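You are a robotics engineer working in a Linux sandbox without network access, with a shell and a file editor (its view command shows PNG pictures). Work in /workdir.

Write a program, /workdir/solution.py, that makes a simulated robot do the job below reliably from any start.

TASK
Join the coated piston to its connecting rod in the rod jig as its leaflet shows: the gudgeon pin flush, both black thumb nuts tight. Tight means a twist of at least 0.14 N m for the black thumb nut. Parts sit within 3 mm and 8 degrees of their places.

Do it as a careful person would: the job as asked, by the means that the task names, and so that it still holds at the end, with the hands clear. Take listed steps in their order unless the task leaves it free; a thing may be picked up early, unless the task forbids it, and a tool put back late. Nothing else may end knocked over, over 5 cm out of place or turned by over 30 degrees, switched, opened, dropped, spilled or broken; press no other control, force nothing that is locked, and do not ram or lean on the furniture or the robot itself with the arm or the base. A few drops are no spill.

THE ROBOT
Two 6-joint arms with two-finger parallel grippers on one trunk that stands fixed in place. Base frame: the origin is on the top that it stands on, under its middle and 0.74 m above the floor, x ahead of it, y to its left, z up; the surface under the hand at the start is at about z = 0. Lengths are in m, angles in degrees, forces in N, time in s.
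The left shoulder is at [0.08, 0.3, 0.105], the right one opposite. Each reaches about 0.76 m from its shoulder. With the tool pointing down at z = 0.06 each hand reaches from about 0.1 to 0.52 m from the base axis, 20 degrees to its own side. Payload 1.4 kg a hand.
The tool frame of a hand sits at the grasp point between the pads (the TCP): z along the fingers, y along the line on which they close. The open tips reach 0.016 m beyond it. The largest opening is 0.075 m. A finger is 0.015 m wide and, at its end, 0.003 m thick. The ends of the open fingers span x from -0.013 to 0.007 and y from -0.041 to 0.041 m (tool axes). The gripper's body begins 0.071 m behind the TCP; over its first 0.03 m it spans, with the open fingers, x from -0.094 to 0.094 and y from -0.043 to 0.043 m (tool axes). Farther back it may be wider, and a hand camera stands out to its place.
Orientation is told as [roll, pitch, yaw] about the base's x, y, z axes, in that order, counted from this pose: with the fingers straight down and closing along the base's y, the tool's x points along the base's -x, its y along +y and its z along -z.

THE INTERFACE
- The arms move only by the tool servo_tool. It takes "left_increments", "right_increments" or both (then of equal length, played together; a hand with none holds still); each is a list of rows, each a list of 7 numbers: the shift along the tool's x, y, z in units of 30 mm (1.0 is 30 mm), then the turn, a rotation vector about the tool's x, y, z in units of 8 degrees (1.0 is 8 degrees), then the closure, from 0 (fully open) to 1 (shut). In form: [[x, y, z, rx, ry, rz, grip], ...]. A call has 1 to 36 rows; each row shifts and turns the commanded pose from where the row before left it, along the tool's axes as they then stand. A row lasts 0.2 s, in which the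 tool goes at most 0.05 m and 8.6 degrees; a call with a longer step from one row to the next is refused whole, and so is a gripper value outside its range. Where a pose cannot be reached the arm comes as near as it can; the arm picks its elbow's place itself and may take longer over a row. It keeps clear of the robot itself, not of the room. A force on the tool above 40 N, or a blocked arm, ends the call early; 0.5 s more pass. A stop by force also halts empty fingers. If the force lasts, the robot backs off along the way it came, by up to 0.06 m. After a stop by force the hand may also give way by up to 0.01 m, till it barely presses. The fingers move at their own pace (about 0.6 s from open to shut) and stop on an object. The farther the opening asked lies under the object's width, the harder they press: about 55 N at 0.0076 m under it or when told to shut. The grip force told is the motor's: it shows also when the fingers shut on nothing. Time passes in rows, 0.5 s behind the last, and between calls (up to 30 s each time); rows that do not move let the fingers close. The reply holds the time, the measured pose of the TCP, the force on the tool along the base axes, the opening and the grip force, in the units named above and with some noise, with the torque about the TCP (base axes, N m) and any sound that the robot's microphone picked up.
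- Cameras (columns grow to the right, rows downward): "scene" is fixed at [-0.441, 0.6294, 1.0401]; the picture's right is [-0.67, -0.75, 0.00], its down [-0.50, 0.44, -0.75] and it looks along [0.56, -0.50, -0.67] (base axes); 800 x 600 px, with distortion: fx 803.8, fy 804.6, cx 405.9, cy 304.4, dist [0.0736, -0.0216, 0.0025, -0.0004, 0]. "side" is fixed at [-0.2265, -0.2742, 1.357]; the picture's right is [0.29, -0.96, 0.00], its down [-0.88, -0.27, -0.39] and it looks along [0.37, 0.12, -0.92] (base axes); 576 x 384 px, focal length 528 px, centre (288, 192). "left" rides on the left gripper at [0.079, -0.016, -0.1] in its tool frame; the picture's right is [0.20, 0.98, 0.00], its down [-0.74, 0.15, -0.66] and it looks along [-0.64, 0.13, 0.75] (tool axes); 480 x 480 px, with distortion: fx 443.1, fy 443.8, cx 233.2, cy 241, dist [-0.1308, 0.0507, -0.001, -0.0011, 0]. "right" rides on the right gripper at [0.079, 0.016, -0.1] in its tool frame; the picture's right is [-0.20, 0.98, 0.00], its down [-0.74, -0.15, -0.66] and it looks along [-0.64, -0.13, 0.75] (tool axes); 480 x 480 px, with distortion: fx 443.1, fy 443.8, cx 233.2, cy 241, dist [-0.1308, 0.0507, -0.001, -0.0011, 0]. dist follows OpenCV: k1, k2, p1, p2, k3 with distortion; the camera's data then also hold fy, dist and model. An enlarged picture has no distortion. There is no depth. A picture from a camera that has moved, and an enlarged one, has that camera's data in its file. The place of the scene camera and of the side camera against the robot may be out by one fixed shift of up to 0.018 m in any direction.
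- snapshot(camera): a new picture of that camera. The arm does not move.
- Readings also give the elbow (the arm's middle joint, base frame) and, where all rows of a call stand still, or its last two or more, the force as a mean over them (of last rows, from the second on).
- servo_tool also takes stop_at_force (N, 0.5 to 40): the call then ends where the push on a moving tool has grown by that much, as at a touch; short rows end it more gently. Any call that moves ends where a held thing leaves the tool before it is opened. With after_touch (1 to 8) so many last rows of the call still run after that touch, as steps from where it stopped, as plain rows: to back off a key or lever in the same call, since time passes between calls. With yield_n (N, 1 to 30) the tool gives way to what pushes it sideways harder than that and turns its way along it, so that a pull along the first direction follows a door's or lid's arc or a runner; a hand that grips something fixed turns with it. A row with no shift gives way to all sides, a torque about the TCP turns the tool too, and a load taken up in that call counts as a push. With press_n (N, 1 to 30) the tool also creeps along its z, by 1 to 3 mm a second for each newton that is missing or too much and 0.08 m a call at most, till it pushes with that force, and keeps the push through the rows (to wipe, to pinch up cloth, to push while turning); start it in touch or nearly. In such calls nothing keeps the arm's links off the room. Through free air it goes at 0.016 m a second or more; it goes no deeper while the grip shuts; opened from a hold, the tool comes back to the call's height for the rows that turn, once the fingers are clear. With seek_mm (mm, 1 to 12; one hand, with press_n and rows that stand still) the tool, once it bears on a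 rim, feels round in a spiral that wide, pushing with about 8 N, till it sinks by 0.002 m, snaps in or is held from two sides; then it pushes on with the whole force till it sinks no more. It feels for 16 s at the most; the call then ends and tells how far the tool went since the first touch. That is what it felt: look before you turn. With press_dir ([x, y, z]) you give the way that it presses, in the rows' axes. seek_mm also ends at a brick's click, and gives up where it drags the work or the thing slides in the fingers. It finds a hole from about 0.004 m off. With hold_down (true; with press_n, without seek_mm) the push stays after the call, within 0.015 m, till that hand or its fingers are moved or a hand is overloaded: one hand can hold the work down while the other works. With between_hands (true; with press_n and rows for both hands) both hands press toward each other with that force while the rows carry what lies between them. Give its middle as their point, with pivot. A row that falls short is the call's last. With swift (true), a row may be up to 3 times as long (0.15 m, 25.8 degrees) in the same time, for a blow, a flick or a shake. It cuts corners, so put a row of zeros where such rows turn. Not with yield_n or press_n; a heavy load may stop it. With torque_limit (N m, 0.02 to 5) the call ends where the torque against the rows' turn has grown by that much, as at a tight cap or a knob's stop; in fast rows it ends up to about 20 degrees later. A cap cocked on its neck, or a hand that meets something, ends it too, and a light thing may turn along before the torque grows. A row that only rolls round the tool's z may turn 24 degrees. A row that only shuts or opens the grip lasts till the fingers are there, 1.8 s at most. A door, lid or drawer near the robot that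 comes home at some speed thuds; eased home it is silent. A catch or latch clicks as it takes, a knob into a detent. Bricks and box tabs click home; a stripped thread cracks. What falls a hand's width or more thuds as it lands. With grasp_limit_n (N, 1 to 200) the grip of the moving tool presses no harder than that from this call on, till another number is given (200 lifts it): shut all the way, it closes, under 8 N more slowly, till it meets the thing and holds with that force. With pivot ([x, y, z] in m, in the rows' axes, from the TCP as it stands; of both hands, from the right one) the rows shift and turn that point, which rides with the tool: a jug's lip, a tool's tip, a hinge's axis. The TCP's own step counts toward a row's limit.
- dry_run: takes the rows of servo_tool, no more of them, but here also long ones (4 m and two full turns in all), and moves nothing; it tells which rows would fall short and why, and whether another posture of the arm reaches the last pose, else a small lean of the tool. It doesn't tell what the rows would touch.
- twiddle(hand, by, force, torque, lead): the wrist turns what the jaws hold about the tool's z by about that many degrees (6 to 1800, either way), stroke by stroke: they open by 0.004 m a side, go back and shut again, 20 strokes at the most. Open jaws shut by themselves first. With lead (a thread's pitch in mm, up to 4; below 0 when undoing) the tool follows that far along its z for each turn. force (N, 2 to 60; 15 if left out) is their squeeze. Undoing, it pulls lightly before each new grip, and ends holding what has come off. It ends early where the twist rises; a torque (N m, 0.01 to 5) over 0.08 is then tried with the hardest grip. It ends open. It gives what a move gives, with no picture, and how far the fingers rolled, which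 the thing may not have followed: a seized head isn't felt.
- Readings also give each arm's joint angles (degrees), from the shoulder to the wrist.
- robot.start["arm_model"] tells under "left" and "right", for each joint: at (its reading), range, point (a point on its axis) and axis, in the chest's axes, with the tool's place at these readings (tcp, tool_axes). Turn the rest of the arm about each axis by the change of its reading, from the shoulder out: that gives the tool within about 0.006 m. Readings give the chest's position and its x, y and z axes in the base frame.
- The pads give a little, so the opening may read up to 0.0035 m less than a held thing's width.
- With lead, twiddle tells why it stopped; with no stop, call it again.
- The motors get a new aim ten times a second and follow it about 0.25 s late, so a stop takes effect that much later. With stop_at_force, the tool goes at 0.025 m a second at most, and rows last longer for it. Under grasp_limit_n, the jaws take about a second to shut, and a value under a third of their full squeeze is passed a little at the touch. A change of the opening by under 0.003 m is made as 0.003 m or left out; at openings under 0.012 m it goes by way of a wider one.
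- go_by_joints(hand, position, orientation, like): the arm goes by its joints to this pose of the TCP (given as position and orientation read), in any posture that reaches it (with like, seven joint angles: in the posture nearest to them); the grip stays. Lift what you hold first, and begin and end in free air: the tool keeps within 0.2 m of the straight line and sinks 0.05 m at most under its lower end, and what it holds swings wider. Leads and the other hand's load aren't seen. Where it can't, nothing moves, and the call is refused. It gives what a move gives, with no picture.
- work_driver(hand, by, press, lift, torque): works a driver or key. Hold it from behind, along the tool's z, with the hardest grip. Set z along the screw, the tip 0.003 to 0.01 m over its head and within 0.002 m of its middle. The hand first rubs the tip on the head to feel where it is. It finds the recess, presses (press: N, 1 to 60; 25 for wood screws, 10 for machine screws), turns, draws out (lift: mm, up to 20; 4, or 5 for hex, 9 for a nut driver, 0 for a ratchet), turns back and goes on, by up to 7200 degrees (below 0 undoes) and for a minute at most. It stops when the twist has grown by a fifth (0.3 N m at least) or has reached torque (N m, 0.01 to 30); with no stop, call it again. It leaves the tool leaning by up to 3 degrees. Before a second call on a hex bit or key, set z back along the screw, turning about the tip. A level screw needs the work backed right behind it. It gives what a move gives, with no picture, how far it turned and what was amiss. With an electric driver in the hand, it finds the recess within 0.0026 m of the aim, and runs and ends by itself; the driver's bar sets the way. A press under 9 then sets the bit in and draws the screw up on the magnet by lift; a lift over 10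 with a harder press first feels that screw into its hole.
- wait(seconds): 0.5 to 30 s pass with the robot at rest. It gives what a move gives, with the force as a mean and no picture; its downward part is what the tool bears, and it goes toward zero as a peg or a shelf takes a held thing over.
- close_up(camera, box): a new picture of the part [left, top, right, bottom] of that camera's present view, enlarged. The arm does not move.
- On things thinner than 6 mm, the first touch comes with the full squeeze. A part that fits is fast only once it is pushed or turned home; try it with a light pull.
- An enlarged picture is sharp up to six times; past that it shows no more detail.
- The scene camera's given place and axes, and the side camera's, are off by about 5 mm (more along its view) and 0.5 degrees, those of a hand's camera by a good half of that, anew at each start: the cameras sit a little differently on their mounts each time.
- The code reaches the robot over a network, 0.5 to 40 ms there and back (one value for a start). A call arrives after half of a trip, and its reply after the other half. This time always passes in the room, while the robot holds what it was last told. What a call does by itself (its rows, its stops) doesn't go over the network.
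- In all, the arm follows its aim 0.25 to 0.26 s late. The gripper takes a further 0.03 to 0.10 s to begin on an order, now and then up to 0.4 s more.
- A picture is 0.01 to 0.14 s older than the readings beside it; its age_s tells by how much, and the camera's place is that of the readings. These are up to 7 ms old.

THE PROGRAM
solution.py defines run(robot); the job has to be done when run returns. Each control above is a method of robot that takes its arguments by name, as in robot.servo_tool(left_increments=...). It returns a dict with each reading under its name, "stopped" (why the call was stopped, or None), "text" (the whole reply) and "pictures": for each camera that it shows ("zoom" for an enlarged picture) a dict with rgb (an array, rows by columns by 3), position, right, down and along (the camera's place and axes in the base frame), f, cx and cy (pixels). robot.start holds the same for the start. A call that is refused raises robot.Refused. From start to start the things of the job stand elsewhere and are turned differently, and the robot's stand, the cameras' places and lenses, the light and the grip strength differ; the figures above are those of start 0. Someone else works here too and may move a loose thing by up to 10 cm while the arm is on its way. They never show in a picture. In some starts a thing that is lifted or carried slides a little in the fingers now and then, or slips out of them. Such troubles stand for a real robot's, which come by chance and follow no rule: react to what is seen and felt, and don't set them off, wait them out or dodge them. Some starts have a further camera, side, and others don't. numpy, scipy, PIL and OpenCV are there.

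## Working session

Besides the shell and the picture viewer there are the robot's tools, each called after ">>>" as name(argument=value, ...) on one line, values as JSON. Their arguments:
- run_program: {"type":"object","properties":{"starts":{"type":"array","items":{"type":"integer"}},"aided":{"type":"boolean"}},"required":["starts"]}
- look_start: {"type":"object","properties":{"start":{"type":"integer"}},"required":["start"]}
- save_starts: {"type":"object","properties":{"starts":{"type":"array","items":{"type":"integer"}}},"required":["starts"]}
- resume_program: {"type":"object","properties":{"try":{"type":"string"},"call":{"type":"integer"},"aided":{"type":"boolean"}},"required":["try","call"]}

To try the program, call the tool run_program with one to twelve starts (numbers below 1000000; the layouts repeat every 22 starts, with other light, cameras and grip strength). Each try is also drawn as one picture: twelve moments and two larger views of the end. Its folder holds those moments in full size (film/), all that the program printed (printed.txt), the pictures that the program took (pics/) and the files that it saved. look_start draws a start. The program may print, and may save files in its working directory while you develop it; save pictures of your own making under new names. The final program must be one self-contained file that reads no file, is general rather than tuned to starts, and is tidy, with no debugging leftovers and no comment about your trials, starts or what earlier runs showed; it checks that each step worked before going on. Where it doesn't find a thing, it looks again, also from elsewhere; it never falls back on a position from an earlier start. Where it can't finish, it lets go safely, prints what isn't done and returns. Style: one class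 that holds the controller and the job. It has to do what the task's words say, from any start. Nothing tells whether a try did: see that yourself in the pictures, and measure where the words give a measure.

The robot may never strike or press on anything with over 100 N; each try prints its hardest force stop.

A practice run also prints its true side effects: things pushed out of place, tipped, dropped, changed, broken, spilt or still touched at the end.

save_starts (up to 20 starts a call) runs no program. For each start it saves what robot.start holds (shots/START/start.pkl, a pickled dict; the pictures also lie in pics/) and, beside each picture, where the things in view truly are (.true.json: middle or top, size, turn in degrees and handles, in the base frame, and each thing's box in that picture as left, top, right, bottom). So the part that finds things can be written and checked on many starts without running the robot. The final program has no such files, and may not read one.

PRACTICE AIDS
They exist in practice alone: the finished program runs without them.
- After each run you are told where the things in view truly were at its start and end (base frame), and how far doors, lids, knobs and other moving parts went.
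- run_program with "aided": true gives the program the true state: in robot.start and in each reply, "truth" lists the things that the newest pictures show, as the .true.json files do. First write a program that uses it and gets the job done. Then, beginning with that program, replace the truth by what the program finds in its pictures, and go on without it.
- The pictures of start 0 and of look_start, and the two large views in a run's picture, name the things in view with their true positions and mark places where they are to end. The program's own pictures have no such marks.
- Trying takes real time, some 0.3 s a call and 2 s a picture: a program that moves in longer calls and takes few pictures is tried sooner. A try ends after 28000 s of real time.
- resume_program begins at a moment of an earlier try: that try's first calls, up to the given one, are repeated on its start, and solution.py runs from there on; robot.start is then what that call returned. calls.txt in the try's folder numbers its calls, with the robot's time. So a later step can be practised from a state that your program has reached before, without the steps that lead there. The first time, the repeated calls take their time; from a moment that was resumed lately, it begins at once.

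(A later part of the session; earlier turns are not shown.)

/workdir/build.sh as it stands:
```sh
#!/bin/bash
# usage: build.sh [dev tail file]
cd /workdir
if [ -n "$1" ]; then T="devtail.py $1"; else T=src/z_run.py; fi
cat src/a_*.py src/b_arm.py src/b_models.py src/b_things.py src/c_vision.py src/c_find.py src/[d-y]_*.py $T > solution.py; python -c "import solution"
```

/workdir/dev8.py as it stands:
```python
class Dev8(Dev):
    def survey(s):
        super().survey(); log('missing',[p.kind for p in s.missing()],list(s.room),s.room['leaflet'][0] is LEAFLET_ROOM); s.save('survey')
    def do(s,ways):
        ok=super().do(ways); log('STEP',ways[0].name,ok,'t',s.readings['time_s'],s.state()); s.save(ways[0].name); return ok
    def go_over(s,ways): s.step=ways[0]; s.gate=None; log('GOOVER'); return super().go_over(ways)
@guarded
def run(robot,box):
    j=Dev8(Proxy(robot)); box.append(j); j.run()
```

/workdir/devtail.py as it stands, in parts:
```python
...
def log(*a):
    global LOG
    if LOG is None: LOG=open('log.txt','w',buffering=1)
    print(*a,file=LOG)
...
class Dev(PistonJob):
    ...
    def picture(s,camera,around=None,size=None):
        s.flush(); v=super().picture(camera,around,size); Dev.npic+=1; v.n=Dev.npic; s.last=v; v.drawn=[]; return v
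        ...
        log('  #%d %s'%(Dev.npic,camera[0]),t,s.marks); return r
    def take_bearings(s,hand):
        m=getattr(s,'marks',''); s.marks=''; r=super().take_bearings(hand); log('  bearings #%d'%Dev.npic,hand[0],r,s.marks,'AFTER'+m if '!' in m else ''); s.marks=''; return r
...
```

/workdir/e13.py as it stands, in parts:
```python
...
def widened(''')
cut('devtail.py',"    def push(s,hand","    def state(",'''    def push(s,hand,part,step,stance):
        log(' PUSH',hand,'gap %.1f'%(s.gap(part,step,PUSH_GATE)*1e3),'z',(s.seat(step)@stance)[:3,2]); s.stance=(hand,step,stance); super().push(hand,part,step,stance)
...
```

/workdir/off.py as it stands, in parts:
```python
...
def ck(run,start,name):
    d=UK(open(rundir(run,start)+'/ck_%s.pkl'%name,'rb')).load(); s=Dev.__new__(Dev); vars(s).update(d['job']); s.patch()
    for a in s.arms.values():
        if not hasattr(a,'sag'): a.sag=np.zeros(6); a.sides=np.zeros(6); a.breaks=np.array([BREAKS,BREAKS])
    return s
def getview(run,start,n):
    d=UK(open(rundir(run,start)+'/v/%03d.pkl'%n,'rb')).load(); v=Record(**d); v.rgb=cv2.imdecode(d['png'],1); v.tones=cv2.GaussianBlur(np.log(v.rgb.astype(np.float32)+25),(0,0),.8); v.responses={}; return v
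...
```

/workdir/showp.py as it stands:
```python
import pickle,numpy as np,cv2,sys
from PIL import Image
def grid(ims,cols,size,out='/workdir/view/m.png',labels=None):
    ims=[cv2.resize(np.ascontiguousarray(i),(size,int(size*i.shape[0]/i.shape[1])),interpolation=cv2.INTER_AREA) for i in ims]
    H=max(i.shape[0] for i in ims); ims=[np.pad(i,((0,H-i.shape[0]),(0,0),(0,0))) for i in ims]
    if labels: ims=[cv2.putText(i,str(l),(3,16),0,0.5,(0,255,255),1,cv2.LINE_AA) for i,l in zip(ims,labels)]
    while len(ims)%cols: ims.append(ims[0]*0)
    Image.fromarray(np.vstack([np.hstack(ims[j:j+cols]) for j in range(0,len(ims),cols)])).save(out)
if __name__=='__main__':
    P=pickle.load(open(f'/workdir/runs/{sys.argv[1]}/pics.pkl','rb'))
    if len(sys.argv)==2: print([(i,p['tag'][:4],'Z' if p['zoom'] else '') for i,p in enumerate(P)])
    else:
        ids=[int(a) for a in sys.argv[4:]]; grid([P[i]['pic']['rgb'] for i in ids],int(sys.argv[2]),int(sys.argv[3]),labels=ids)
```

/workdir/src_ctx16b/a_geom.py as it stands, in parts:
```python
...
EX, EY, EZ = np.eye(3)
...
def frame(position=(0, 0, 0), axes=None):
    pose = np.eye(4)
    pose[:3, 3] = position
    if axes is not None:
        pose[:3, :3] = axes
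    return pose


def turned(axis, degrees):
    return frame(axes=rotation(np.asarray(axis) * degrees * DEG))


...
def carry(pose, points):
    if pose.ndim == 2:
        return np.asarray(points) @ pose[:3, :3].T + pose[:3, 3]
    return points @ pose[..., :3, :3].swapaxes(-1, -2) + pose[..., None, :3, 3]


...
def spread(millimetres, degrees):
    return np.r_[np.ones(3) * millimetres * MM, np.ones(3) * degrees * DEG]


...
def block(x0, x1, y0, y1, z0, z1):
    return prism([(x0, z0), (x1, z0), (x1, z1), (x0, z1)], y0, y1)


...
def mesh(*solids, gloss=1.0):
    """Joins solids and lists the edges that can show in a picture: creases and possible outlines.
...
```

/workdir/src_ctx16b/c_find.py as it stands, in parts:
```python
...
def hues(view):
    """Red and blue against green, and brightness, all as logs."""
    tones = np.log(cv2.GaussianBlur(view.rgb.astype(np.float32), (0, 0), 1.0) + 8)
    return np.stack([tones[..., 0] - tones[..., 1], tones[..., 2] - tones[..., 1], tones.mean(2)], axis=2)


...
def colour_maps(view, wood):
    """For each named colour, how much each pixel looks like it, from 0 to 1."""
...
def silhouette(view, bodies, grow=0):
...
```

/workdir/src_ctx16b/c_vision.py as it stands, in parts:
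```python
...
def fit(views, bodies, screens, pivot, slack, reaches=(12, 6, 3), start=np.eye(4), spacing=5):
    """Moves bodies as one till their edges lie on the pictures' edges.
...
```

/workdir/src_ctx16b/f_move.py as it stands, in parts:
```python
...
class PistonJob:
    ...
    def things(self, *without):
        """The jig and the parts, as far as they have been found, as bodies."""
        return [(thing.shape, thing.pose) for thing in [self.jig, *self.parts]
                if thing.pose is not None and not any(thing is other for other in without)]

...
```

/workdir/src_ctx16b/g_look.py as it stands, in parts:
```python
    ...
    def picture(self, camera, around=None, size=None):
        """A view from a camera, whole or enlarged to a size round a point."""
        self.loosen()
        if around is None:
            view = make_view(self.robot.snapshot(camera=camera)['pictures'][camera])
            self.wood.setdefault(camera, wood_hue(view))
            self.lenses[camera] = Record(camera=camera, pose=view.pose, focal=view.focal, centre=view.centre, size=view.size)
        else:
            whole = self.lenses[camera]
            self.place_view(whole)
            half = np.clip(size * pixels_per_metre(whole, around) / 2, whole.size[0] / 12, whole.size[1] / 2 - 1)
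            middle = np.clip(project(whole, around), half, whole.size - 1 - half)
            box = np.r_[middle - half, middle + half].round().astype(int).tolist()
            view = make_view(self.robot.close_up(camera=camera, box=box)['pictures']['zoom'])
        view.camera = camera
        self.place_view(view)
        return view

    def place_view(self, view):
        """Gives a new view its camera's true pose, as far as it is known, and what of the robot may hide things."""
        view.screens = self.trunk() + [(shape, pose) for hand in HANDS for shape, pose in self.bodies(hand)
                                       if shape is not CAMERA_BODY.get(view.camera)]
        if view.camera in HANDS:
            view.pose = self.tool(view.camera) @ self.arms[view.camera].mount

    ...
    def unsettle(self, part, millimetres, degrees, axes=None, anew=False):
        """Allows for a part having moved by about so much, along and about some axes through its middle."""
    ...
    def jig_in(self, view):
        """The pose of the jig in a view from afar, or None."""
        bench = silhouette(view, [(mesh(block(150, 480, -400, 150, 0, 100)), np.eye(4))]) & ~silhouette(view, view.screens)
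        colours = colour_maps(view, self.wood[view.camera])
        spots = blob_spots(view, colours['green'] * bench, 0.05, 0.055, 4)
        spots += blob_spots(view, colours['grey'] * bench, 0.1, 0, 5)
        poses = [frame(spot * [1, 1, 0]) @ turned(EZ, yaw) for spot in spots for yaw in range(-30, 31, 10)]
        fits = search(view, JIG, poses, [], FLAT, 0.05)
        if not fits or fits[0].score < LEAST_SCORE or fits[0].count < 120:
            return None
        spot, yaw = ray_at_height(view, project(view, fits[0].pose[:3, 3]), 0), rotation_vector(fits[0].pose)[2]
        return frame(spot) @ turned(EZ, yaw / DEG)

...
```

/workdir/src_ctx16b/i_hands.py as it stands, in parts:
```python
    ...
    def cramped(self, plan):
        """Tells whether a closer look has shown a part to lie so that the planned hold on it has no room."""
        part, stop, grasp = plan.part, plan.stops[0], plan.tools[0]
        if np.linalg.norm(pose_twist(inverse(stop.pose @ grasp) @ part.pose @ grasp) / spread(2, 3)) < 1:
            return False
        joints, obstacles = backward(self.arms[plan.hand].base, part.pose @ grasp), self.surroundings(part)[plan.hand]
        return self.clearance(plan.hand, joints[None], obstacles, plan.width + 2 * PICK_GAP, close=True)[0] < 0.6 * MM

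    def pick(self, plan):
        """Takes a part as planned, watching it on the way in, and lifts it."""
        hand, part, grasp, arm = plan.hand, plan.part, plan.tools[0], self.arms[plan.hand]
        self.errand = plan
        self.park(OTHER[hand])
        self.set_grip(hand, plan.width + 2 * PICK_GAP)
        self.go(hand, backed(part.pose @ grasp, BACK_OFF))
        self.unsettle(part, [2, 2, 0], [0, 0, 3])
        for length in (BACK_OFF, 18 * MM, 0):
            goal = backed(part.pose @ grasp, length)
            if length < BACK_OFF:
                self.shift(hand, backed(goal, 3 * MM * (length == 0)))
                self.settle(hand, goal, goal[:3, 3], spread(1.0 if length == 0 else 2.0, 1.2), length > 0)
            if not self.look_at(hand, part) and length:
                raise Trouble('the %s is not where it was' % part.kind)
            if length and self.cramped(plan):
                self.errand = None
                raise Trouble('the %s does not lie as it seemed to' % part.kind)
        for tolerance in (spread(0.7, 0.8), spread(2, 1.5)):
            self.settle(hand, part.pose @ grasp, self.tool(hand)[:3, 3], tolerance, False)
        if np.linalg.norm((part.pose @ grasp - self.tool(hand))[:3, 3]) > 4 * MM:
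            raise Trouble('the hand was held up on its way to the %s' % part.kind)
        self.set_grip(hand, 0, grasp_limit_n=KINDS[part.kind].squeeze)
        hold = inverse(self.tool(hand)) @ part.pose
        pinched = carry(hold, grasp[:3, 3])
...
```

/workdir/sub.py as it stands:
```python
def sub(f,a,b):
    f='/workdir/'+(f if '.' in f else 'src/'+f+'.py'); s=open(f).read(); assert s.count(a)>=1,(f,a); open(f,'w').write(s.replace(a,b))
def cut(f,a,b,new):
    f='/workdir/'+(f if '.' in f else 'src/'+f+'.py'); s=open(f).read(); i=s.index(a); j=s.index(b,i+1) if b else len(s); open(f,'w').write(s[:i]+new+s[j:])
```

```bash
cd /workdir; cat src/c_find.py; cat src/h_parts.py; cat src/j_job.py; cat sub.py; cat off.py
```

```text
# ---------------------------------------------------------------- colours

def ramp(values, low, high):
    return np.clip((values - low) / (high - low), 0, 1)


def hues(view):
    """Red and blue against green, and brightness, all as logs."""
    tones = np.log(cv2.GaussianBlur(view.rgb.astype(np.float32), (0, 0), 1.0) + 8)
    return np.stack([tones[..., 0] - tones[..., 1], tones[..., 2] - tones[..., 1], tones.mean(2)], axis=2)


def wood_hue(view):
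    """The hue of the table: the commonest warm one in a picture."""
    found = hues(view)[::3, ::3].reshape(-1, 3)
    warmth = found[:, 0] - found[:, 1]
    found = found[(warmth > 0.28) & (warmth < 0.9)]
    return np.median(found, axis=0) if len(found) > 500 else np.array([0.2, -0.3, 4.6])


def colour_maps(view, wood):
    """For each named colour, how much each pixel looks like it, from 0 to 1."""
    red, blue, light = np.moveaxis(hues(view) - wood, 2, 0).astype(np.float32)
    green = ramp(-red, 0.33, 0.45) * ramp(-blue, -0.6, -0.45)
    coolness = (0.9 * blue - 1.2 * red) * ramp(-blue, -0.75, -0.6) * (1 - green)
    grey = ramp(coolness, 0.14, 0.28)
    return dict(green=green, grey=grey, white=grey * ramp(light, -0.15, 0.3),
                black=ramp(-light, 0.15, 0.5) * ramp(coolness, 0.05, 0.16),
                red=ramp(red, 0.35, 0.6) * ramp(blue, -0.05, 0.1), copper=ramp(red, 0.1, 0.25) * ramp(-blue, 0, 0.12))


def part_in_front(triangle):
    """The corners of that part of a triangle, given in a camera's axes, which lies in front of the lens."""
    corners = []
    for start, end in zip(triangle, np.roll(triangle, -1, axis=0)):
        if start[2] > NEAREST:
            corners.append(start)
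        if (start[2] > NEAREST) != (end[2] > NEAREST):
            corners.append(start + (end - start) * (NEAREST - start[2]) / (end[2] - start[2]))
    return np.array(corners)


def silhouette(view, bodies, grow=0):
    mask = np.zeros(view.size[::-1], np.uint8)
    triangles = front_triangles(view, bodies)
    whole = triangles[:, :, 2].min(1) > NEAREST
    for corners in [*pixels(view, triangles[whole]), *(pixels(view, part_in_front(each)) for each in triangles[~whole])]:
        cv2.fillConvexPoly(mask, np.round(corners * 16).astype(np.int32), 1, shift=4)
    return widened(mask, grow)


def tones_at(view, points):
    """How light a view is at some points of the room."""
    spots = project(view, points.reshape(-1, 3)).reshape(*points.shape[:2], 2).astype(np.float32)
    return cv2.remap(view.tones, spots, None, cv2.INTER_LINEAR, borderMode=cv2.BORDER_REPLICATE).mean(2)


def widened(mask, grow):
    if grow < 1:
        return mask > 0
    return cv2.distanceTransform((mask == 0).astype(np.uint8), cv2.DIST_L2, 3) <= grow


def pixels_per_metre(view, point):
    return view.focal[0] / max(carry(inverse(view.pose), point)[2], 0.02)


def blob_spots(view, likeness, size, height, count):
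    """The spots on the table where a colour is densest over about a given size."""
    density = cv2.GaussianBlur(likeness, (0, 0), size * pixels_per_metre(view, ray_at_height(view, view.size / 2, 0)) / 3)
    spots = []
    for _ in range(count):
        _, best, _, pixel = cv2.minMaxLoc(density)
        if best < 0.1:
            break
        spots.append(ray_at_height(view, pixel, height))
        cv2.circle(density, pixel, int(size * pixels_per_metre(view, spots[-1])), 0, -1)
    return spots


# ---------------------------------------------------------------- finding things

def search(view, shape, poses, screens, slack, reach, keep=3):
    """Slides a shape over a picture in each of some poses and fits the likeliest; gives fits, best first."""
    slid = []
    for pose in poses:
        middle = carry(pose, shape.middle)
        scale = pixels_per_metre(view, middle)
        shrink = int(np.clip(shape.radius * scale / 30 + 0.7, 1, 4))
        shift, score = best_shift(view, [(shape, pose)], screens, min(reach * scale, 160), shrink)
        slid.append((score, sideways(view, middle, shift) @ pose, shrink))
    fits = []
    for _, pose, shrink in sorted(slid, key=lambda each: -each[0])[:keep]:
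        reaches = (5 * shrink, 4 * shrink, 2 + shrink, 3)
        result = fit([view], [(shape, pose)], screens, frame(carry(pose, shape.middle)), slack, reaches, spacing=2 + shrink)
        result.pose = result.move @ pose
        fits.append(result)
    return sorted(fits, key=lambda each: -each.score)


def imagined_view(eye, point, size):
    """The view that a camera would have of what lies round a point."""
    return Record(pose=frame(eye, axes_along(point - eye)), focal=np.full(2, 480 * np.linalg.norm(point - eye) / size),
                  centre=np.full(2, 240), size=np.full(2, 480), screens=[])


def blur(view, bodies, screens, point, limit=LEANING):
    """The covariance that even the best fit of some bodies to a view is left with, as their meshes are not exact."""
    scale, sight = pixels_per_metre(view, point), point - view.pose[:3, 3]
    points, along = visible_edges(view, bodies, screens, 3 * MM * scale)
    radius, gloss = max((shape.radius, shape.gloss) for shape, _ in bodies)
    effects = edge_jacobian(view, frame(point), points, edge_pixels(view, points, along)[1]) / (gloss * EDGE_ERROR * scale)
    depth = np.r_[sight, 0, 0, 0] * (0.15 if radius >= JIG.radius else 0.4) * gloss * MM / radius
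    return np.linalg.inv(effects.T @ effects + np.diag(1 / limit ** 2)) + np.outer(depth, depth)


def locate(view, shape, pose, screens, prior, slack, rng):
    """Fits a shape whose pose has a covariance, starting from as many guesses as some slack calls for."""
    pivot = frame(carry(pose, shape.middle))
    scale = pixels_per_metre(view, pivot[:3, 3])
    shift, turn = slack[:3].max(), np.linalg.norm(slack[3:]) * shape.radius
    starts = [np.eye(4)]
    if max(shift, turn) * scale > 3:
        twists = [np.zeros(6), *rng.multivariate_normal(np.zeros(6), prior, int(min(turn * scale, 40)))]
        poses = [pivot @ twist_pose(twist) @ inverse(pivot) @ pose for twist in twists]
        starts += [each.pose @ inverse(pose) for each in search(view, shape, poses, screens, 2 * slack, 3 * shift, 4)[:2]]
    fits = [fit([view], [(shape, pose)], screens, pivot, prior, (7, 4, 3), start, 4) for start in starts]
    return max(fits, key=lambda each: each.score - 0.002 * each.twist @ np.linalg.solve(prior, each.twist))


def colour_match(view, likeness, shape, pose, known):
    """Of a shape in a view: the share that shows, how much it has a colour, and how much its surroundings have."""
    inside = silhouette(view, [(shape, pose)])
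    around = widened(inside, 5 * MM * pixels_per_metre(view, carry(pose, shape.middle))) & ~widened(inside, 1.5)
    spots = project(view, carry(pose, shape.points))
    framed = ((spots > 0) & (spots < view.size)).all(1).mean()
    shown = inside & ~known
    return (framed * shown.sum() / (inside.sum() + 1), likeness[shown].sum() / (shown.sum() + 1),
            likeness[around & ~known].sum() / (around.sum() + 1))


def lying_poses(kind, rests, spot):
    """The poses, unlike each other, that a part can have at a spot of the table."""
    poses = []
    for rest in rests:
        spins = np.isclose((rest @ KINDS[kind].alike @ inverse(rest))[:, 2, 2], 1).sum()
        poses += [on_table(SHAPES[kind], turned(EZ, yaw) @ rest, spot) for yaw in range(0, 360 // spins, 15)]
    return poses


def lowered(eye, shape, pose, floor=0.0):
    """Slides a part along the line from an eye till it touches a floor."""
    ray = carry(pose, shape.middle) - eye
    return frame(ray / ray[2] * (floor - carry(pose, shape.points)[:, 2].min())) @ pose


def quest_for(kind, manner):
    """How a kind of part is sought: as it usually lies, or in any turn, at a first look or again. Gives the turns and
    their slack, and the score and the share of the part that have to show."""
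    score, shown = dict(usual=(0.5, 0.7), thorough=(0.5, 0.9), again=(LEAST_SCORE, 0.7))[manner]
    if manner == 'usual':
        return Record(rests=KINDS[kind].rests, slack=KINDS[kind].slack, score=score, shown=shown)
    return Record(rests=KINDS[kind].rests + KINDS[kind].rare, slack=LEANING, score=score, shown=shown)


def part_fit(view, kind, poses, slack, reach, keep):
    """The best fit of a kind of part to a prepared view, with how much of it shows and how its colour agrees.

    Between the usual and the rare turns, the one wins that accounts for more edges and sinks less into the table."""
    shape, likeness, bests = SHAPES[kind], view.colours[KINDS[kind].colour], []
    for usual in (True, False):
        fits = search(view, shape, [pose for pose in poses if lies_as_usual(kind, pose) == usual], [], slack, reach, keep)
        for result in fits:
            result.shown, result.colour, result.around = colour_match(view, likeness, shape, result.pose, view.known)
            result.merit = result.score * np.sqrt(result.shown) * (result.colour - result.around + 0.3) * (0.8 + 0.2 * usual)
            result.sunk = max(0, -carry(result.pose, shape.points)[:, 2].min()) / 0.01
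        bests += sorted(fits, key=lambda each: each.merit)[-1:]
    return max(bests, key=lambda each: each.merit * each.count * (1 - 0.28 / max(each.score, 0.3)) / (1 + each.sunk ** 2))


def standing_out(view, scale):
    """How much each pixel differs in brightness from those about 15 mm round it."""
    light = cv2.resize(view.rgb.mean(2).astype(np.uint8), None, fx=500 / scale, fy=500 / scale, interpolation=cv2.INTER_AREA)
    usual = cv2.resize(cv2.medianBlur(light, 17), view.rgb.shape[1::-1])
    differs = ramp(np.abs(hues(view)[..., 2] - np.log(usual + 8.0)), 0.06, 0.16).astype(np.float32)
    return cv2.morphologyEx(differs, cv2.MORPH_CLOSE, np.ones((int(scale * 4 * MM) | 1,) * 2))

    # ------------------------------------------------------------ finding the parts

    def prepare(self, view):
        """Adds to a view its colours, and marks the pixels that show known things, but for the leaflet's foot."""
        view.screens = view.screens + [(POSTS, self.jig.pose)] + self.things(self.jig)
        view.colours = colour_maps(view, self.wood[view.camera])
        leaflet, place = self.room['leaflet']
        view.known = silhouette(view, view.screens + [self.room['furniture'], (leaflet, place @ frame(0.03 * SLOPE))], 3)
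        for colour in ('grey', 'white'):
            view.colours[colour] *= ~silhouette(view, [(leaflet, place)], 3)
        plate = silhouette(view, [(JIG, self.jig.pose)], 2) & ~view.known
        if plate.any():
            lines, scale = np.zeros(plate.shape, np.uint8), pixels_per_metre(view, self.jig.pose[:3, 3])
            for spot in project(view, visible_edges(view, [(JIG, self.jig.pose)], [], 2)[0]):
                cv2.circle(lines, spot.round().astype(int), int(2 * MM * scale) + 1, 1, -1)
            differs = standing_out(view, scale) * (lines == 0)
            for colour in ('grey', 'black', 'white'):
                view.colours[colour][plate] *= differs[plate]
        for likeness in view.colours.values():
            likeness *= ~view.known

    def overlaps(self, shape, pose):
        """For the plate and the tray: its height, and how far each point of a part lies within its outline and its top."""
        for (support, place), height in (((JIG, self.jig.pose), PLATE), (self.room.get('tray', (TRAY, None)), TRAY_HEIGHT)):
            if place is not None:
                points = carry(inverse(place) @ pose, cloud(shape, 2 * MM))
                within = (support.points[:, :2].max(0) - np.abs(points[:, :2])).min(1)
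                yield height * MM, within, height * MM - points[:, 2]

    def found(self, part, pose, eye):
        """Takes a pose for a loose part, slid along the line from an eye onto what it rests on.

        The leaflet cannot stand where the part lies, and is taken to be so much farther back."""
        def doubt(floor):
            overlaps = self.overlaps(part.shape, lowered(eye, part.shape, pose, floor))
            sunk = max(np.minimum(within, below).max() for _, within, below in overlaps)
            return abs(floor - carry(pose, part.shape.points)[:, 2].min()) + 2 * max(sunk - MM, 0)

        floors = [0.0] + [height for height, within, _ in self.overlaps(part.shape, pose) if within.max() > -3 * MM]
        part.pose = lowered(eye, part.shape, pose, min(floors, key=doubt))
        self.unsettle(part, [4, 4, 0.7 if len(floors) == 1 else 3], [4, 4, 5], anew=True)
        leaflet, place = self.room['leaflet']
        x, y, z = carry(inverse(place) @ part.pose, part.shape.points).T
        behind = x - leaflet.points[:, 0].min() - z * SLOPE[0] / SLOPE[2]
        if np.abs(y).max() < leaflet.points[:, 1].max():
            self.room['leaflet'] = leaflet, place @ frame(EX * np.clip(behind.max(), 0, 0.02))

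    def missing(self):
        return [part for part in self.parts if part.pose is None]

    def candidates(self, view, kind, quest):
        """Fits of a kind of part at those spots of the work area where a view shows its colour."""
        shape, fits = SHAPES[kind], []
        likeness = view.colours[KINDS[kind].colour] * silhouette(view, [(WORK_AREA, self.jig.pose)])
        for spot in blob_spots(view, likeness, shape.radius, shape.radius / 2, 5):
            fits.append(part_fit(view, kind, lying_poses(kind, quest.rests, spot), quest.slack, 0.7 * shape.radius, 2))
        return sorted((each for each in fits if each.shown > 0.6 and each.score > 0.3 and each.merit > 0.22),
                      key=lambda each: -each.merit)

    def identify(self, hand, part, quest, pose):
        """Enlarges a supposed part; tells whether it is that one. What only may be it is noted as a hunch."""
        middle = carry(pose, part.shape.middle)
        view = self.picture(hand, middle, 2 * part.shape.radius + 0.03)
        self.prepare(view)
        best = part_fit(view, part.kind, [pose] + lying_poses(part.kind, quest.rests, middle), quest.slack, 0.012, 4)
        clear_cut = best.score > 0.57 and best.colour > best.around + 0.08
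        coloured = best.score > 0.33 and best.colour > max(0.3, best.around + 0.15) and best.around < 0.3
        if best.shown < 0.5 or not (clear_cut or coloured):
            return False
        if best.score < quest.score or best.shown < quest.shown:
            self.note_hunch(hand, part, lowered(view.pose[:3, 3], part.shape, best.pose), view.pose[:3, 3])
            return False
        for kind in {other.kind for other in self.missing() if other.shape.radius > part.shape.radius}:
            rival = part_fit(view, kind, lying_poses(kind, KINDS[kind].rests, middle), KINDS[kind].slack, 0.025, 3)
            if rival.score > LEAST_SCORE and rival.colour > 0.3 and rival.merit > 0.8 * best.merit:
                if np.linalg.norm(carry(rival.pose, SHAPES[kind].middle) - middle) < 0.6 * SHAPES[kind].radius:
                    return False
        self.found(part, best.pose, view.pose[:3, 3])
        return True

    def note_hunch(self, hand, part, pose, eye):
        hunch = Record(hand=hand, kind=part.kind, pose=pose, middle=carry(pose, part.shape.middle), eye=eye, fresh=True)
        if not any((each.hand, each.kind) == (hand, part.kind) and np.linalg.norm(each.middle - hunch.middle) < 0.02
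                   for each in self.hunches):
            self.hunches.append(hunch)

    def clutter(self, hand, joints, hunch):
        """How much of a hunch a hand's camera would have mixed up with known things; its old side counts as all."""
        eye = (forward(self.arms[hand].base, joints) @ self.arms[hand].mount)[:3, 3]
        view = imagined_view(eye, hunch.middle, 0.2)
        mixed = silhouette(view, [(POSTS, self.jig.pose), *self.things(self.jig)], 8)
        old = angle_between(eye - hunch.middle, hunch.eye - hunch.middle) < 20
        return mixed[silhouette(view, [(SHAPES[hunch.kind], hunch.pose)])].mean() + old

    def follow_up(self, hand):
        """Looks again at a hand's hunches, each from another side."""
        for hunch in self.hunches:
            parts = [part for part in self.missing() if part.kind == hunch.kind]
            if parts and hunch.hand == hand and hunch.fresh:
                hunch.fresh, options = False, self.viewpoints(hand, hunch.middle, (0.2, 0.28), (50, 90))[:60]
                if len(options) and self.travel(hand, min(options, key=lambda joints: self.clutter(hand, joints, hunch))):
                    self.take_bearings(hand)
                    self.identify(hand, parts[0], quest_for(hunch.kind, 'again'), hunch.pose)

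    def examine(self, view, manner='usual'):
        """Finds those missing parts that a new view shows."""
        self.find_tray(view)
        self.prepare(view)
        for part in self.missing():
            quest = quest_for(part.kind, manner)
            likeliest = self.candidates(view, part.kind, quest)[:2]
            if any(self.identify(view.camera, part, quest, each.pose) for each in likeliest):
                self.place_view(view)
                self.prepare(view)

    def scan(self, hand, cells, manner):
        """Looks for the missing parts at some spots of the table; gives the spots that were not seen."""
        if self.missing() and len(cells):
            for view in self.scanning_views(hand, cells):
                cells = cells[~self.cells_shown(view, cells, view.screens)]
                self.examine(view, manner)
                if manner == 'thorough':
                    self.follow_up(hand)
                if not self.missing():
                    break
        return cells

    def survey(self):
        """Finds the jig, learns both arms' errors from it and finds the parts."""
        self.find_jig()
        self.room['unseen'] = (WORK_AREA, self.jig.pose)
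        cells = self.table_cells()
        for hand in HANDS:
            for view in self.calibrating_views(hand):
                cells = cells[~self.cells_shown(view, cells, view.screens)]
                self.examine(view)
            near = cells[:, 1] > (0.05 if hand == 'left' else -1)
            cells = np.r_[cells[~near], self.scan(hand, cells[near], 'usual')]
            self.park(hand)
        self.recover()

    def recover(self, spot=None):
        """Looks for the missing parts, in any turn that they can lie in: round a spot first, then all over the table."""
        self.room['unseen'] = (WORK_AREA, self.jig.pose)
        everywhere = self.table_cells()
        near = [] if spot is None else everywhere[np.linalg.norm((everywhere - spot)[:, :2], axis=1) < 0.125]
        for cells in (near, everywhere):
            for hand in HANDS if len(near) and spot[1] > 0.05 else HANDS[::-1]:
                if self.missing() and len(cells):
                    cells = self.scan(hand, cells, 'thorough')
                    self.park(hand)
        del self.room['unseen'], self.hunches[:]

    def go_over(self, ways):
        """Looks again at a step that is done, and mends it if later work has disturbed it; tells whether it holds."""
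        part = self.placed.pop(ways[0].name)
        self.jostle(part, 0.5)
        part.place = None
        if part.kind != 'pin':
            self.inspect(part, ways[0].gates[-1])
        return self.do(ways)

    def go_over_last(self):
        """Goes over the step that was done last, unless a loose part lies in the jig; tells whether the work can go on."""
        last = [ways for ways in STEPS if ways[0].name == list(self.placed)[-1]]
        return not last or any(self.in_jig(part) for part in self.loose()) or self.go_over(last[0])

    def let_go(self):
        for _ in range(ATTEMPTS):
            try:
                return self.empty_hands()
            except self.mishaps as trouble:
                print('In letting go: %s.' % trouble)

    def run(self):
        """Carries out the leaflet's steps in order, then goes over the first nut and the pin once more."""
        steps = {ways[0].name: ways for ways in STEPS}
        tasks = [(self.do, ways) for ways in STEPS] + [(self.go_over, steps[name]) for name in ('near nut', 'gudgeon pin')]
        try:
            self.survey()
            while tasks and tasks[0][0](tasks[0][1]):
                tasks.pop(0)
                for arm in self.arms.values():
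                    arm.failures = []
        except self.mishaps as trouble:
            print('Giving up: %s.' % trouble)
        self.let_go()
        left = ', '.join(dict.fromkeys(ways[0].name for _, ways in tasks))
        print('Not done: %s.' % left if left else 'The piston is on its rod: the pin is flush and both nuts are tight.')
def sub(f,a,b):
    f='/workdir/'+(f if '.' in f else 'src/'+f+'.py'); s=open(f).read(); assert s.count(a)>=1,(f,a); open(f,'w').write(s.replace(a,b))
def cut(f,a,b,new):
    f='/workdir/'+(f if '.' in f else 'src/'+f+'.py'); s=open(f).read(); i=s.index(a); j=s.index(b,i+1) if b else len(s); open(f,'w').write(s[:i]+new+s[j:])
# offline access to a checkpoint: from off import *; j=ck(14,0,'survey')
import sys; sys.path.insert(0,'/workdir')
from solution import *
from showp import grid
import solution
solution.LOG=sys.stdout
def rundir(run,start): return glob.glob('/workdir/runs/%03d_start%d*'%(run,start))[0] if not glob.glob('/workdir/runs/%03d_start%d'%(run,start)) else '/workdir/runs/%03d_start%d'%(run,start)
def ck(run,start,name):
    d=UK(open(rundir(run,start)+'/ck_%s.pkl'%name,'rb')).load(); s=Dev.__new__(Dev); vars(s).update(d['job']); s.patch()
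    for a in s.arms.values():
        if not hasattr(a,'sag'): a.sag=np.zeros(6); a.sides=np.zeros(6); a.breaks=np.array([BREAKS,BREAKS])
    return s
def getview(run,start,n):
    d=UK(open(rundir(run,start)+'/v/%03d.pkl'%n,'rb')).load(); v=Record(**d); v.rgb=cv2.imdecode(d['png'],1); v.tones=cv2.GaussianBlur(np.log(v.rgb.astype(np.float32)+25),(0,0),.8); v.responses={}; return v
def draw(v,plain=False,spacing=7):
    img=v.rgb.copy()
    if not plain:
        B=[(sh,v.pose@T) for k,r,s,sh,T in v.drawn]
        for (k,r,s,sh,T),b in zip(v.drawn,B):
            P,A=visible_edges(v,[b],[x for x in v.things if not(x[0] is sh and np.linalg.norm(x[1][:3,3]-b[1][:3,3])<.01 and angle_between(x[1][:3,2],b[1][:3,2])<90)],spacing)
            for u,w in project(v,P): cv2.circle(img,(int(u*16),int(w*16)),12,(0,255,0) if r else (255,0,0),-1,cv2.LINE_AA,4)
    return img
if __name__=='__main__':
    a=sys.argv; plain='-p' in a; a=[x for x in a if x!='-p']; run,cols,size=map(int,a[1:4]); ims=[];lab=[]
    for x in a[4:]:
        st,ns=x.split(':')
        for n in ns.split(','): ims.append(draw(getview(run,int(st),int(n)),plain)); lab.append('%s:%s'%(st,n))
    grid(ims,cols,size,labels=lab)
```

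```bash
cd /workdir; cp -r src src_ctx17; python - <<'E'
from sub import *
cut('c_find','def wood_hue(view):','def colour_maps','''def bench_in(view, height):
    """The pixels of a view that show the space over the bench, up to a height in mm, and not the robot."""
    return silhouette(view, [(mesh(block(150, 480, -400, 150, 0, height)), np.eye(4))]) & ~silhouette(view, view.screens)


def wood_hue(view):
    """The hue of the table: the middle one among the warmer hues on the bench."""
    bench = bench_in(view, 1)
    found = hues(view)[bench] if bench.sum() > 500 else hues(view).reshape(-1, 3)
    warmth = found[:, 0] - found[:, 1]
    return np.median(found[np.abs(warmth - np.sort(warmth)[len(warmth) * 3 // 4]) < 0.12], axis=0)


''')
sub('g_look','''            self.wood.setdefault(camera, wood_hue(view))
''','')
sub('g_look','''        self.place_view(view)
        return view
''','''        self.place_view(view)
        if camera not in self.wood:
            self.wood[camera] = wood_hue(view)
        return view
''')
sub('g_look','''        bench = silhouette(view, [(mesh(block(150, 480, -400, 150, 0, 100)), np.eye(4))]) & ~silhouette(view, view.screens)
        colours = colour_maps(view, self.wood[view.camera])
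''','''        bench, colours = bench_in(view, 100), colour_maps(view, self.wood[view.camera])
''')
sub('i_hands','''    def pick(self, plan):
''','''    def spun(self, hand, part):
        """Tells whether a part with a round outline fits a closer look better in another turn about its axis, and if so
        takes that turn for it."""
        middle, poses = carry(part.pose, part.shape.middle), [part.pose @ turned(EZ, yaw) for yaw in (0, *range(20, 170, 10))]
        view, pivot = self.picture(hand, middle, 2 * part.shape.radius + 0.05), frame(middle, part.pose[:3, :3])
        scores = [fit([view], [(part.shape, pose)], self.things(part), pivot, spread(1, (1, 1, 5)), (5, 3)).score
                  for pose in poses]
        if max(scores) < scores[0] + 0.03:
            return False
        part.pose = poses[np.argmax(scores)]
        self.unsettle(part, 1, [1, 1, 5], pivot[:3, :3])
        return True

    def pick(self, plan):
''')
sub('i_hands','''            if length and self.cramped(plan):
''','''            if length and (self.cramped(plan) or part.kind == 'piston' and self.spun(hand, part)):
''')
sub('devtail.py','''    def take_bearings(s,hand):''','''    def spun(s,hand,part):
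        r=super().spun(hand,part); log('  spun #%d'%Dev.npic,r); return r
    def take_bearings(s,hand):''')
E
awk 'length>125{print FILENAME": "FNR": "length}' src/*.py; grep -n "wood" src/*.py; grep -n "'piston'" -A4 src/b_things.py | head -40; cat src/f_move.py | sed -n 1,60p
```

```text
src/i_hands.py: 191: 126
src/c_find.py:20:def wood_hue(view):
src/c_find.py:28:def colour_maps(view, wood):
src/c_find.py:30:    red, blue, light = np.moveaxis(hues(view) - wood, 2, 0).astype(np.float32)
src/f_move.py:24:        self.room, self.wood, self.lenses, self.hunches, self.tray_shown = {}, {}, {}, [], 0
src/g_look.py:28:        if camera not in self.wood:
src/g_look.py:29:            self.wood[camera] = wood_hue(view)
src/g_look.py:173:        bench, colours = bench_in(view, 100), colour_maps(view, self.wood[view.camera])
src/g_look.py:205:        white = colour_maps(view, self.wood[view.camera])['white']
src/h_parts.py:7:        view.colours = colour_maps(view, self.wood[view.camera])
110:PARTS = ('cup', 'piston', 'rod', 'shell', 'shell', 'spool', 'cap', 'pin', 'nut', 'nut')
111-
112-
113-def gate(mate, contact, lead, millimetres, degrees):
114-    return Record(mate=mate, contact=contact * MM, lead=lead * MM, fit=spread(millimetres, degrees))
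--
134:         step('piston', 'piston', above(CUP_SEAT + CUP_FLOOR), 99, [gate('cup', 11.5, 0, (0.5, 0.5, 0.8), 0.9)]),
135-         step('rod', 'rod', above(SMALL_END), 50,
136:              [gate('piston', 22.7, 11, (1.2, 0.4, 0.8), 1.1), gate('jig', 10.3, -52, (0.4, 0.7, 0.8), 0.8),
137:               gate('piston', 3.3, 11, (2.5, 0.35, 0.8), (1, 1.5, 2))]),
138-         step('gudgeon pin', 'pin', above(SMALL_END), 65,
139:              [gate('piston', 48.2, PIN_END, (0.6, 1, 0.6), (0.9, 6, 0.9))], 20, (EY, -EY)),
140-         step('lower shell', 'shell', above(BIG_END - 0.5), 56, [gate('rod', 10.8, 10, (1, 0.3, 0.8), (1, 1.5, 0.7))]),
141-         step('journal', 'spool', above(BIG_END - 1), 52, [gate('lower shell', 8.8, 0, (1, 0.35, 0.8), (0.9, 6, 0.9))]),
142-         step('upper shell', 'shell', above(BIG_END - 0.4) @ OVERTURNED, 38,
143-              [gate('journal', 8, 0, (1, 0.35, 0.8), (1, 1.5, 0.9))], 4),
--
154:PUSH_GATE = Record(mate='piston', point=np.zeros(3), fit=spread((1, 0.4, 1), (0.8, 2, 3)))
155-FLUSH, NEARLY_FLUSH, PUSH_OPENING = 0.7 * MM, 5.5 * MM, 13 * MM
156-CIRCLE = np.array([turned(EY, angle)[:3, 0] for angle in range(0, 360, 9)])
157-SHOVE, HARDEST_SHOVE = 2, 10
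158-NUT_OPENING, OVER_NUT, THREAD_START = 30 * MM, 18 * MM, 5 * MM


# ---------------------------------------------------------------- the job

class Trouble(Exception):
    """A step did not work."""


class PistonJob:
    def __init__(self, robot):
        self.robot, self.mishaps = robot, (Trouble, robot.Refused, ValueError)
        self.rng = np.random.default_rng(0)
        self.doubt = np.zeros((0, 0))
        self.arms = {hand: Record(slot=self.allot(ARM_DOUBT), errors=np.zeros(21), base=ARM_BASE[hand], command=None,
                                  grip=0.0, load=None, hold=None, misses=0, failures=[], sag=np.zeros(6), sides=np.zeros(6),
                                  breaks=np.array([BREAKS, BREAKS]))
                     for hand in HANDS}
        self.jig, *self.parts = (Record(slot=self.allot([0] * 6), kind=kind, shape=shape, pose=None, place=None)
                                 for kind, shape in [('jig', JIG)] + [(kind, SHAPES[kind]) for kind in PARTS])
        self.jig.place = np.eye(4)
        for thing in [self.jig, *self.parts]:
            thing.biases = {hand: Record(slot=self.allot([1] * 6), value=np.zeros(6), sight=EZ, count=1) for hand in HANDS}
        self.placed = {'jig': self.jig}
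        self.room, self.wood, self.lenses, self.hunches, self.tray_shown = {}, {}, {}, [], 0
        self.errand = None
        self.note(robot.start)
        for hand, arm in self.arms.items():
            arm.sighted = arm.read
            arm.given_mount = arm.mount = self.find_mount(hand)

    # ------------------------------------------------------------ readings and rows

    def note(self, reply):
        self.readings = reply
        for hand, arm in self.arms.items():
            arm.read = read_joints(reply, hand)
            arm.opening = reply[hand + '_grip_width']
            if arm.load:
                arm.load.pose = self.tool(hand) @ arm.hold
        return reply

    def joints(self, hand):
        return self.arms[hand].read + self.offsets(hand)

    def offsets(self, hand):
        arm = self.arms[hand]
        return arm.errors[OFFSETS] + arm.errors[PLAY] - BACKLASH * arm.sides

    def margin(self, hand, joints):
        return joint_margin(joints - self.offsets(hand))

    def tool(self, hand):
        return forward(self.arms[hand].base, self.joints(hand))

    def anchor(self, hand):
        """Makes sure that the commanded pose, from which rows count, is known."""
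        arm = self.arms[hand]
        if arm.command is None:
            aim = np.clip(arm.read + self.sag(hand, self.joints(hand)), JOINT_LOW, JOINT_HIGH)
            tool = forward(ARM_BASE[hand], aim)
```

```bash
cd /workdir; python - <<'E'
from sub import *
sub('i_hands','''        middle, poses = carry(part.pose, part.shape.middle), [part.pose @ turned(EZ, yaw) for yaw in (0, *range(20, 170, 10))]
        view, pivot = self.picture(hand, middle, 2 * part.shape.radius + 0.05), frame(middle, part.pose[:3, :3])
''','''        pivot = frame(carry(part.pose, part.shape.middle), part.pose[:3, :3])
        view = self.picture(hand, pivot[:3, 3], 2 * part.shape.radius + 0.05)
        poses = [part.pose @ turned(EZ, yaw) for yaw in (0, *range(20, 170, 10))]
''')
E
awk 'length>125{print FILENAME": "FNR": "length}' src/*.py; ./build.sh dev8.py; cat > t146.py <<'E'
from off import *
solution.LOG=open('/dev/null','w')
E=[]
for d in sorted(glob.glob('runs/04[7-8]_start*')):
    if not os.path.exists(d+'/ck_survey.pkl'): continue
    run,start=int(d[5:8]),int(d.split('start')[1])
    j=ck(run,start,'survey'); seen=set()
    for n in range(1,40):
        try: v=getview(run,start,n)
        except Exception: continue
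        if v.camera in seen: continue
        seen.add(v.camera)
        free=~silhouette(v,v.screens,3)
        true=silhouette(v,[(mesh(block(-200,140,-300,300,0,1)),j.jig.pose)])&free&~silhouette(v,j.things()+list(j.room.values()),6)
        t=np.median(hues(v)[true],axis=0); t0=time.time()
        E.append(np.r_[wood_hue(v)-t,time.time()-t0])
E=np.array(E); print(len(E),np.abs(E).max(0))
E
python t146.py; grep -n "PICK piston" -A6 runs/048_start463221/log.txt | head -40
```

```text
80 [0.   0.01 0.07 0.02]
66:PICK piston piston left 18.9 at [209.08 207.22   0.13] tilts [19, 20] tcp [-3.85  1.27 45.44] z [ 0.32 -0.11 -0.94] x [-0.89  0.29 -0.34] way [0. 0. 1.] cpu 44
67-  grip left 61.5 -> 61.9 0.2
68-  #64 l   pis 59/948 4.7
69-  settle True 0 1.1 -> [ 0.54 -0.03  0.93 |-0.06  0.09  0.36] F [-0.5, 1.3, -1.4]
70-  #65 l   pis 62/955 0.8
71-  settle True 1 1.4 -> [-0.32  0.27 -0.10 |-0.23 -0.59  0.11] F [0.9, -0.5, -0.8]
72-  #66 l   pis 65/906 0.7
--
146:PICK piston piston right 19.0 at [294.48 -65.95  11.2 ] tilts [20, 20] tcp [-3.85 -1.27 45.44] z [ 0.32  0.11 -0.94] x [-0.89 -0.29 -0.34] way [0. 0. 1.] cpu 73
147-  grip right 61.5 -> 60.8 0.0
148-  #113 r [-0.04  0.21  0.05 |-0.01 -0.03 -2.23]  jig 70/855 0.8 pis 58/301 4.5
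149-  settle True 1 4.9 -> [ 0.48  0.77  0.51 | 0.14  0.51  0.39] F [-1.4, -0.2, -0.5]
150-  #114 r [ 0.08  0.22  0.06 |-0.06  0.03 -1.63]  jig 69/1014 0.7 pis 51/237 1.9
151-  settle True 2 2.0 -> [ 0.46  0.43 -0.63 | 0.13 -0.23  0.15] F [-0.6, 0.8, -1.0]
152-  #115 r [ 0.07  0.20  0.06 |-0.09  0.07 -1.54]  jig 66/930 0.6 pis 53/235 0.3
--
202:PICK piston piston right 17.3 at [206.8   67.12   0.19] tilts [20, 20] tcp [-3.85  1.27 45.44] z [ 0.32 -0.11 -0.94] x [-0.89  0.29 -0.34] way [0. 0. 1.] cpu 148
203-  grip right 61.5 -> 60.8 0.0
204-  #196 r   pis 66/889 4.8
205-  settle True 1 2.3 -> [-0.18  0.34 -0.33 | 0.15 -0.61 -0.30] F [-0.8, -2.2, -0.7]
206-  #197 r   pis 68/1019 1.5
207-  settle True 4 4.0 -> [-0.01  0.29  0.76 | 0.35 -0.55  0.01] F [1.1, -0.7, -0.8]
208-  #198 r   pis 69/969 1.6
```

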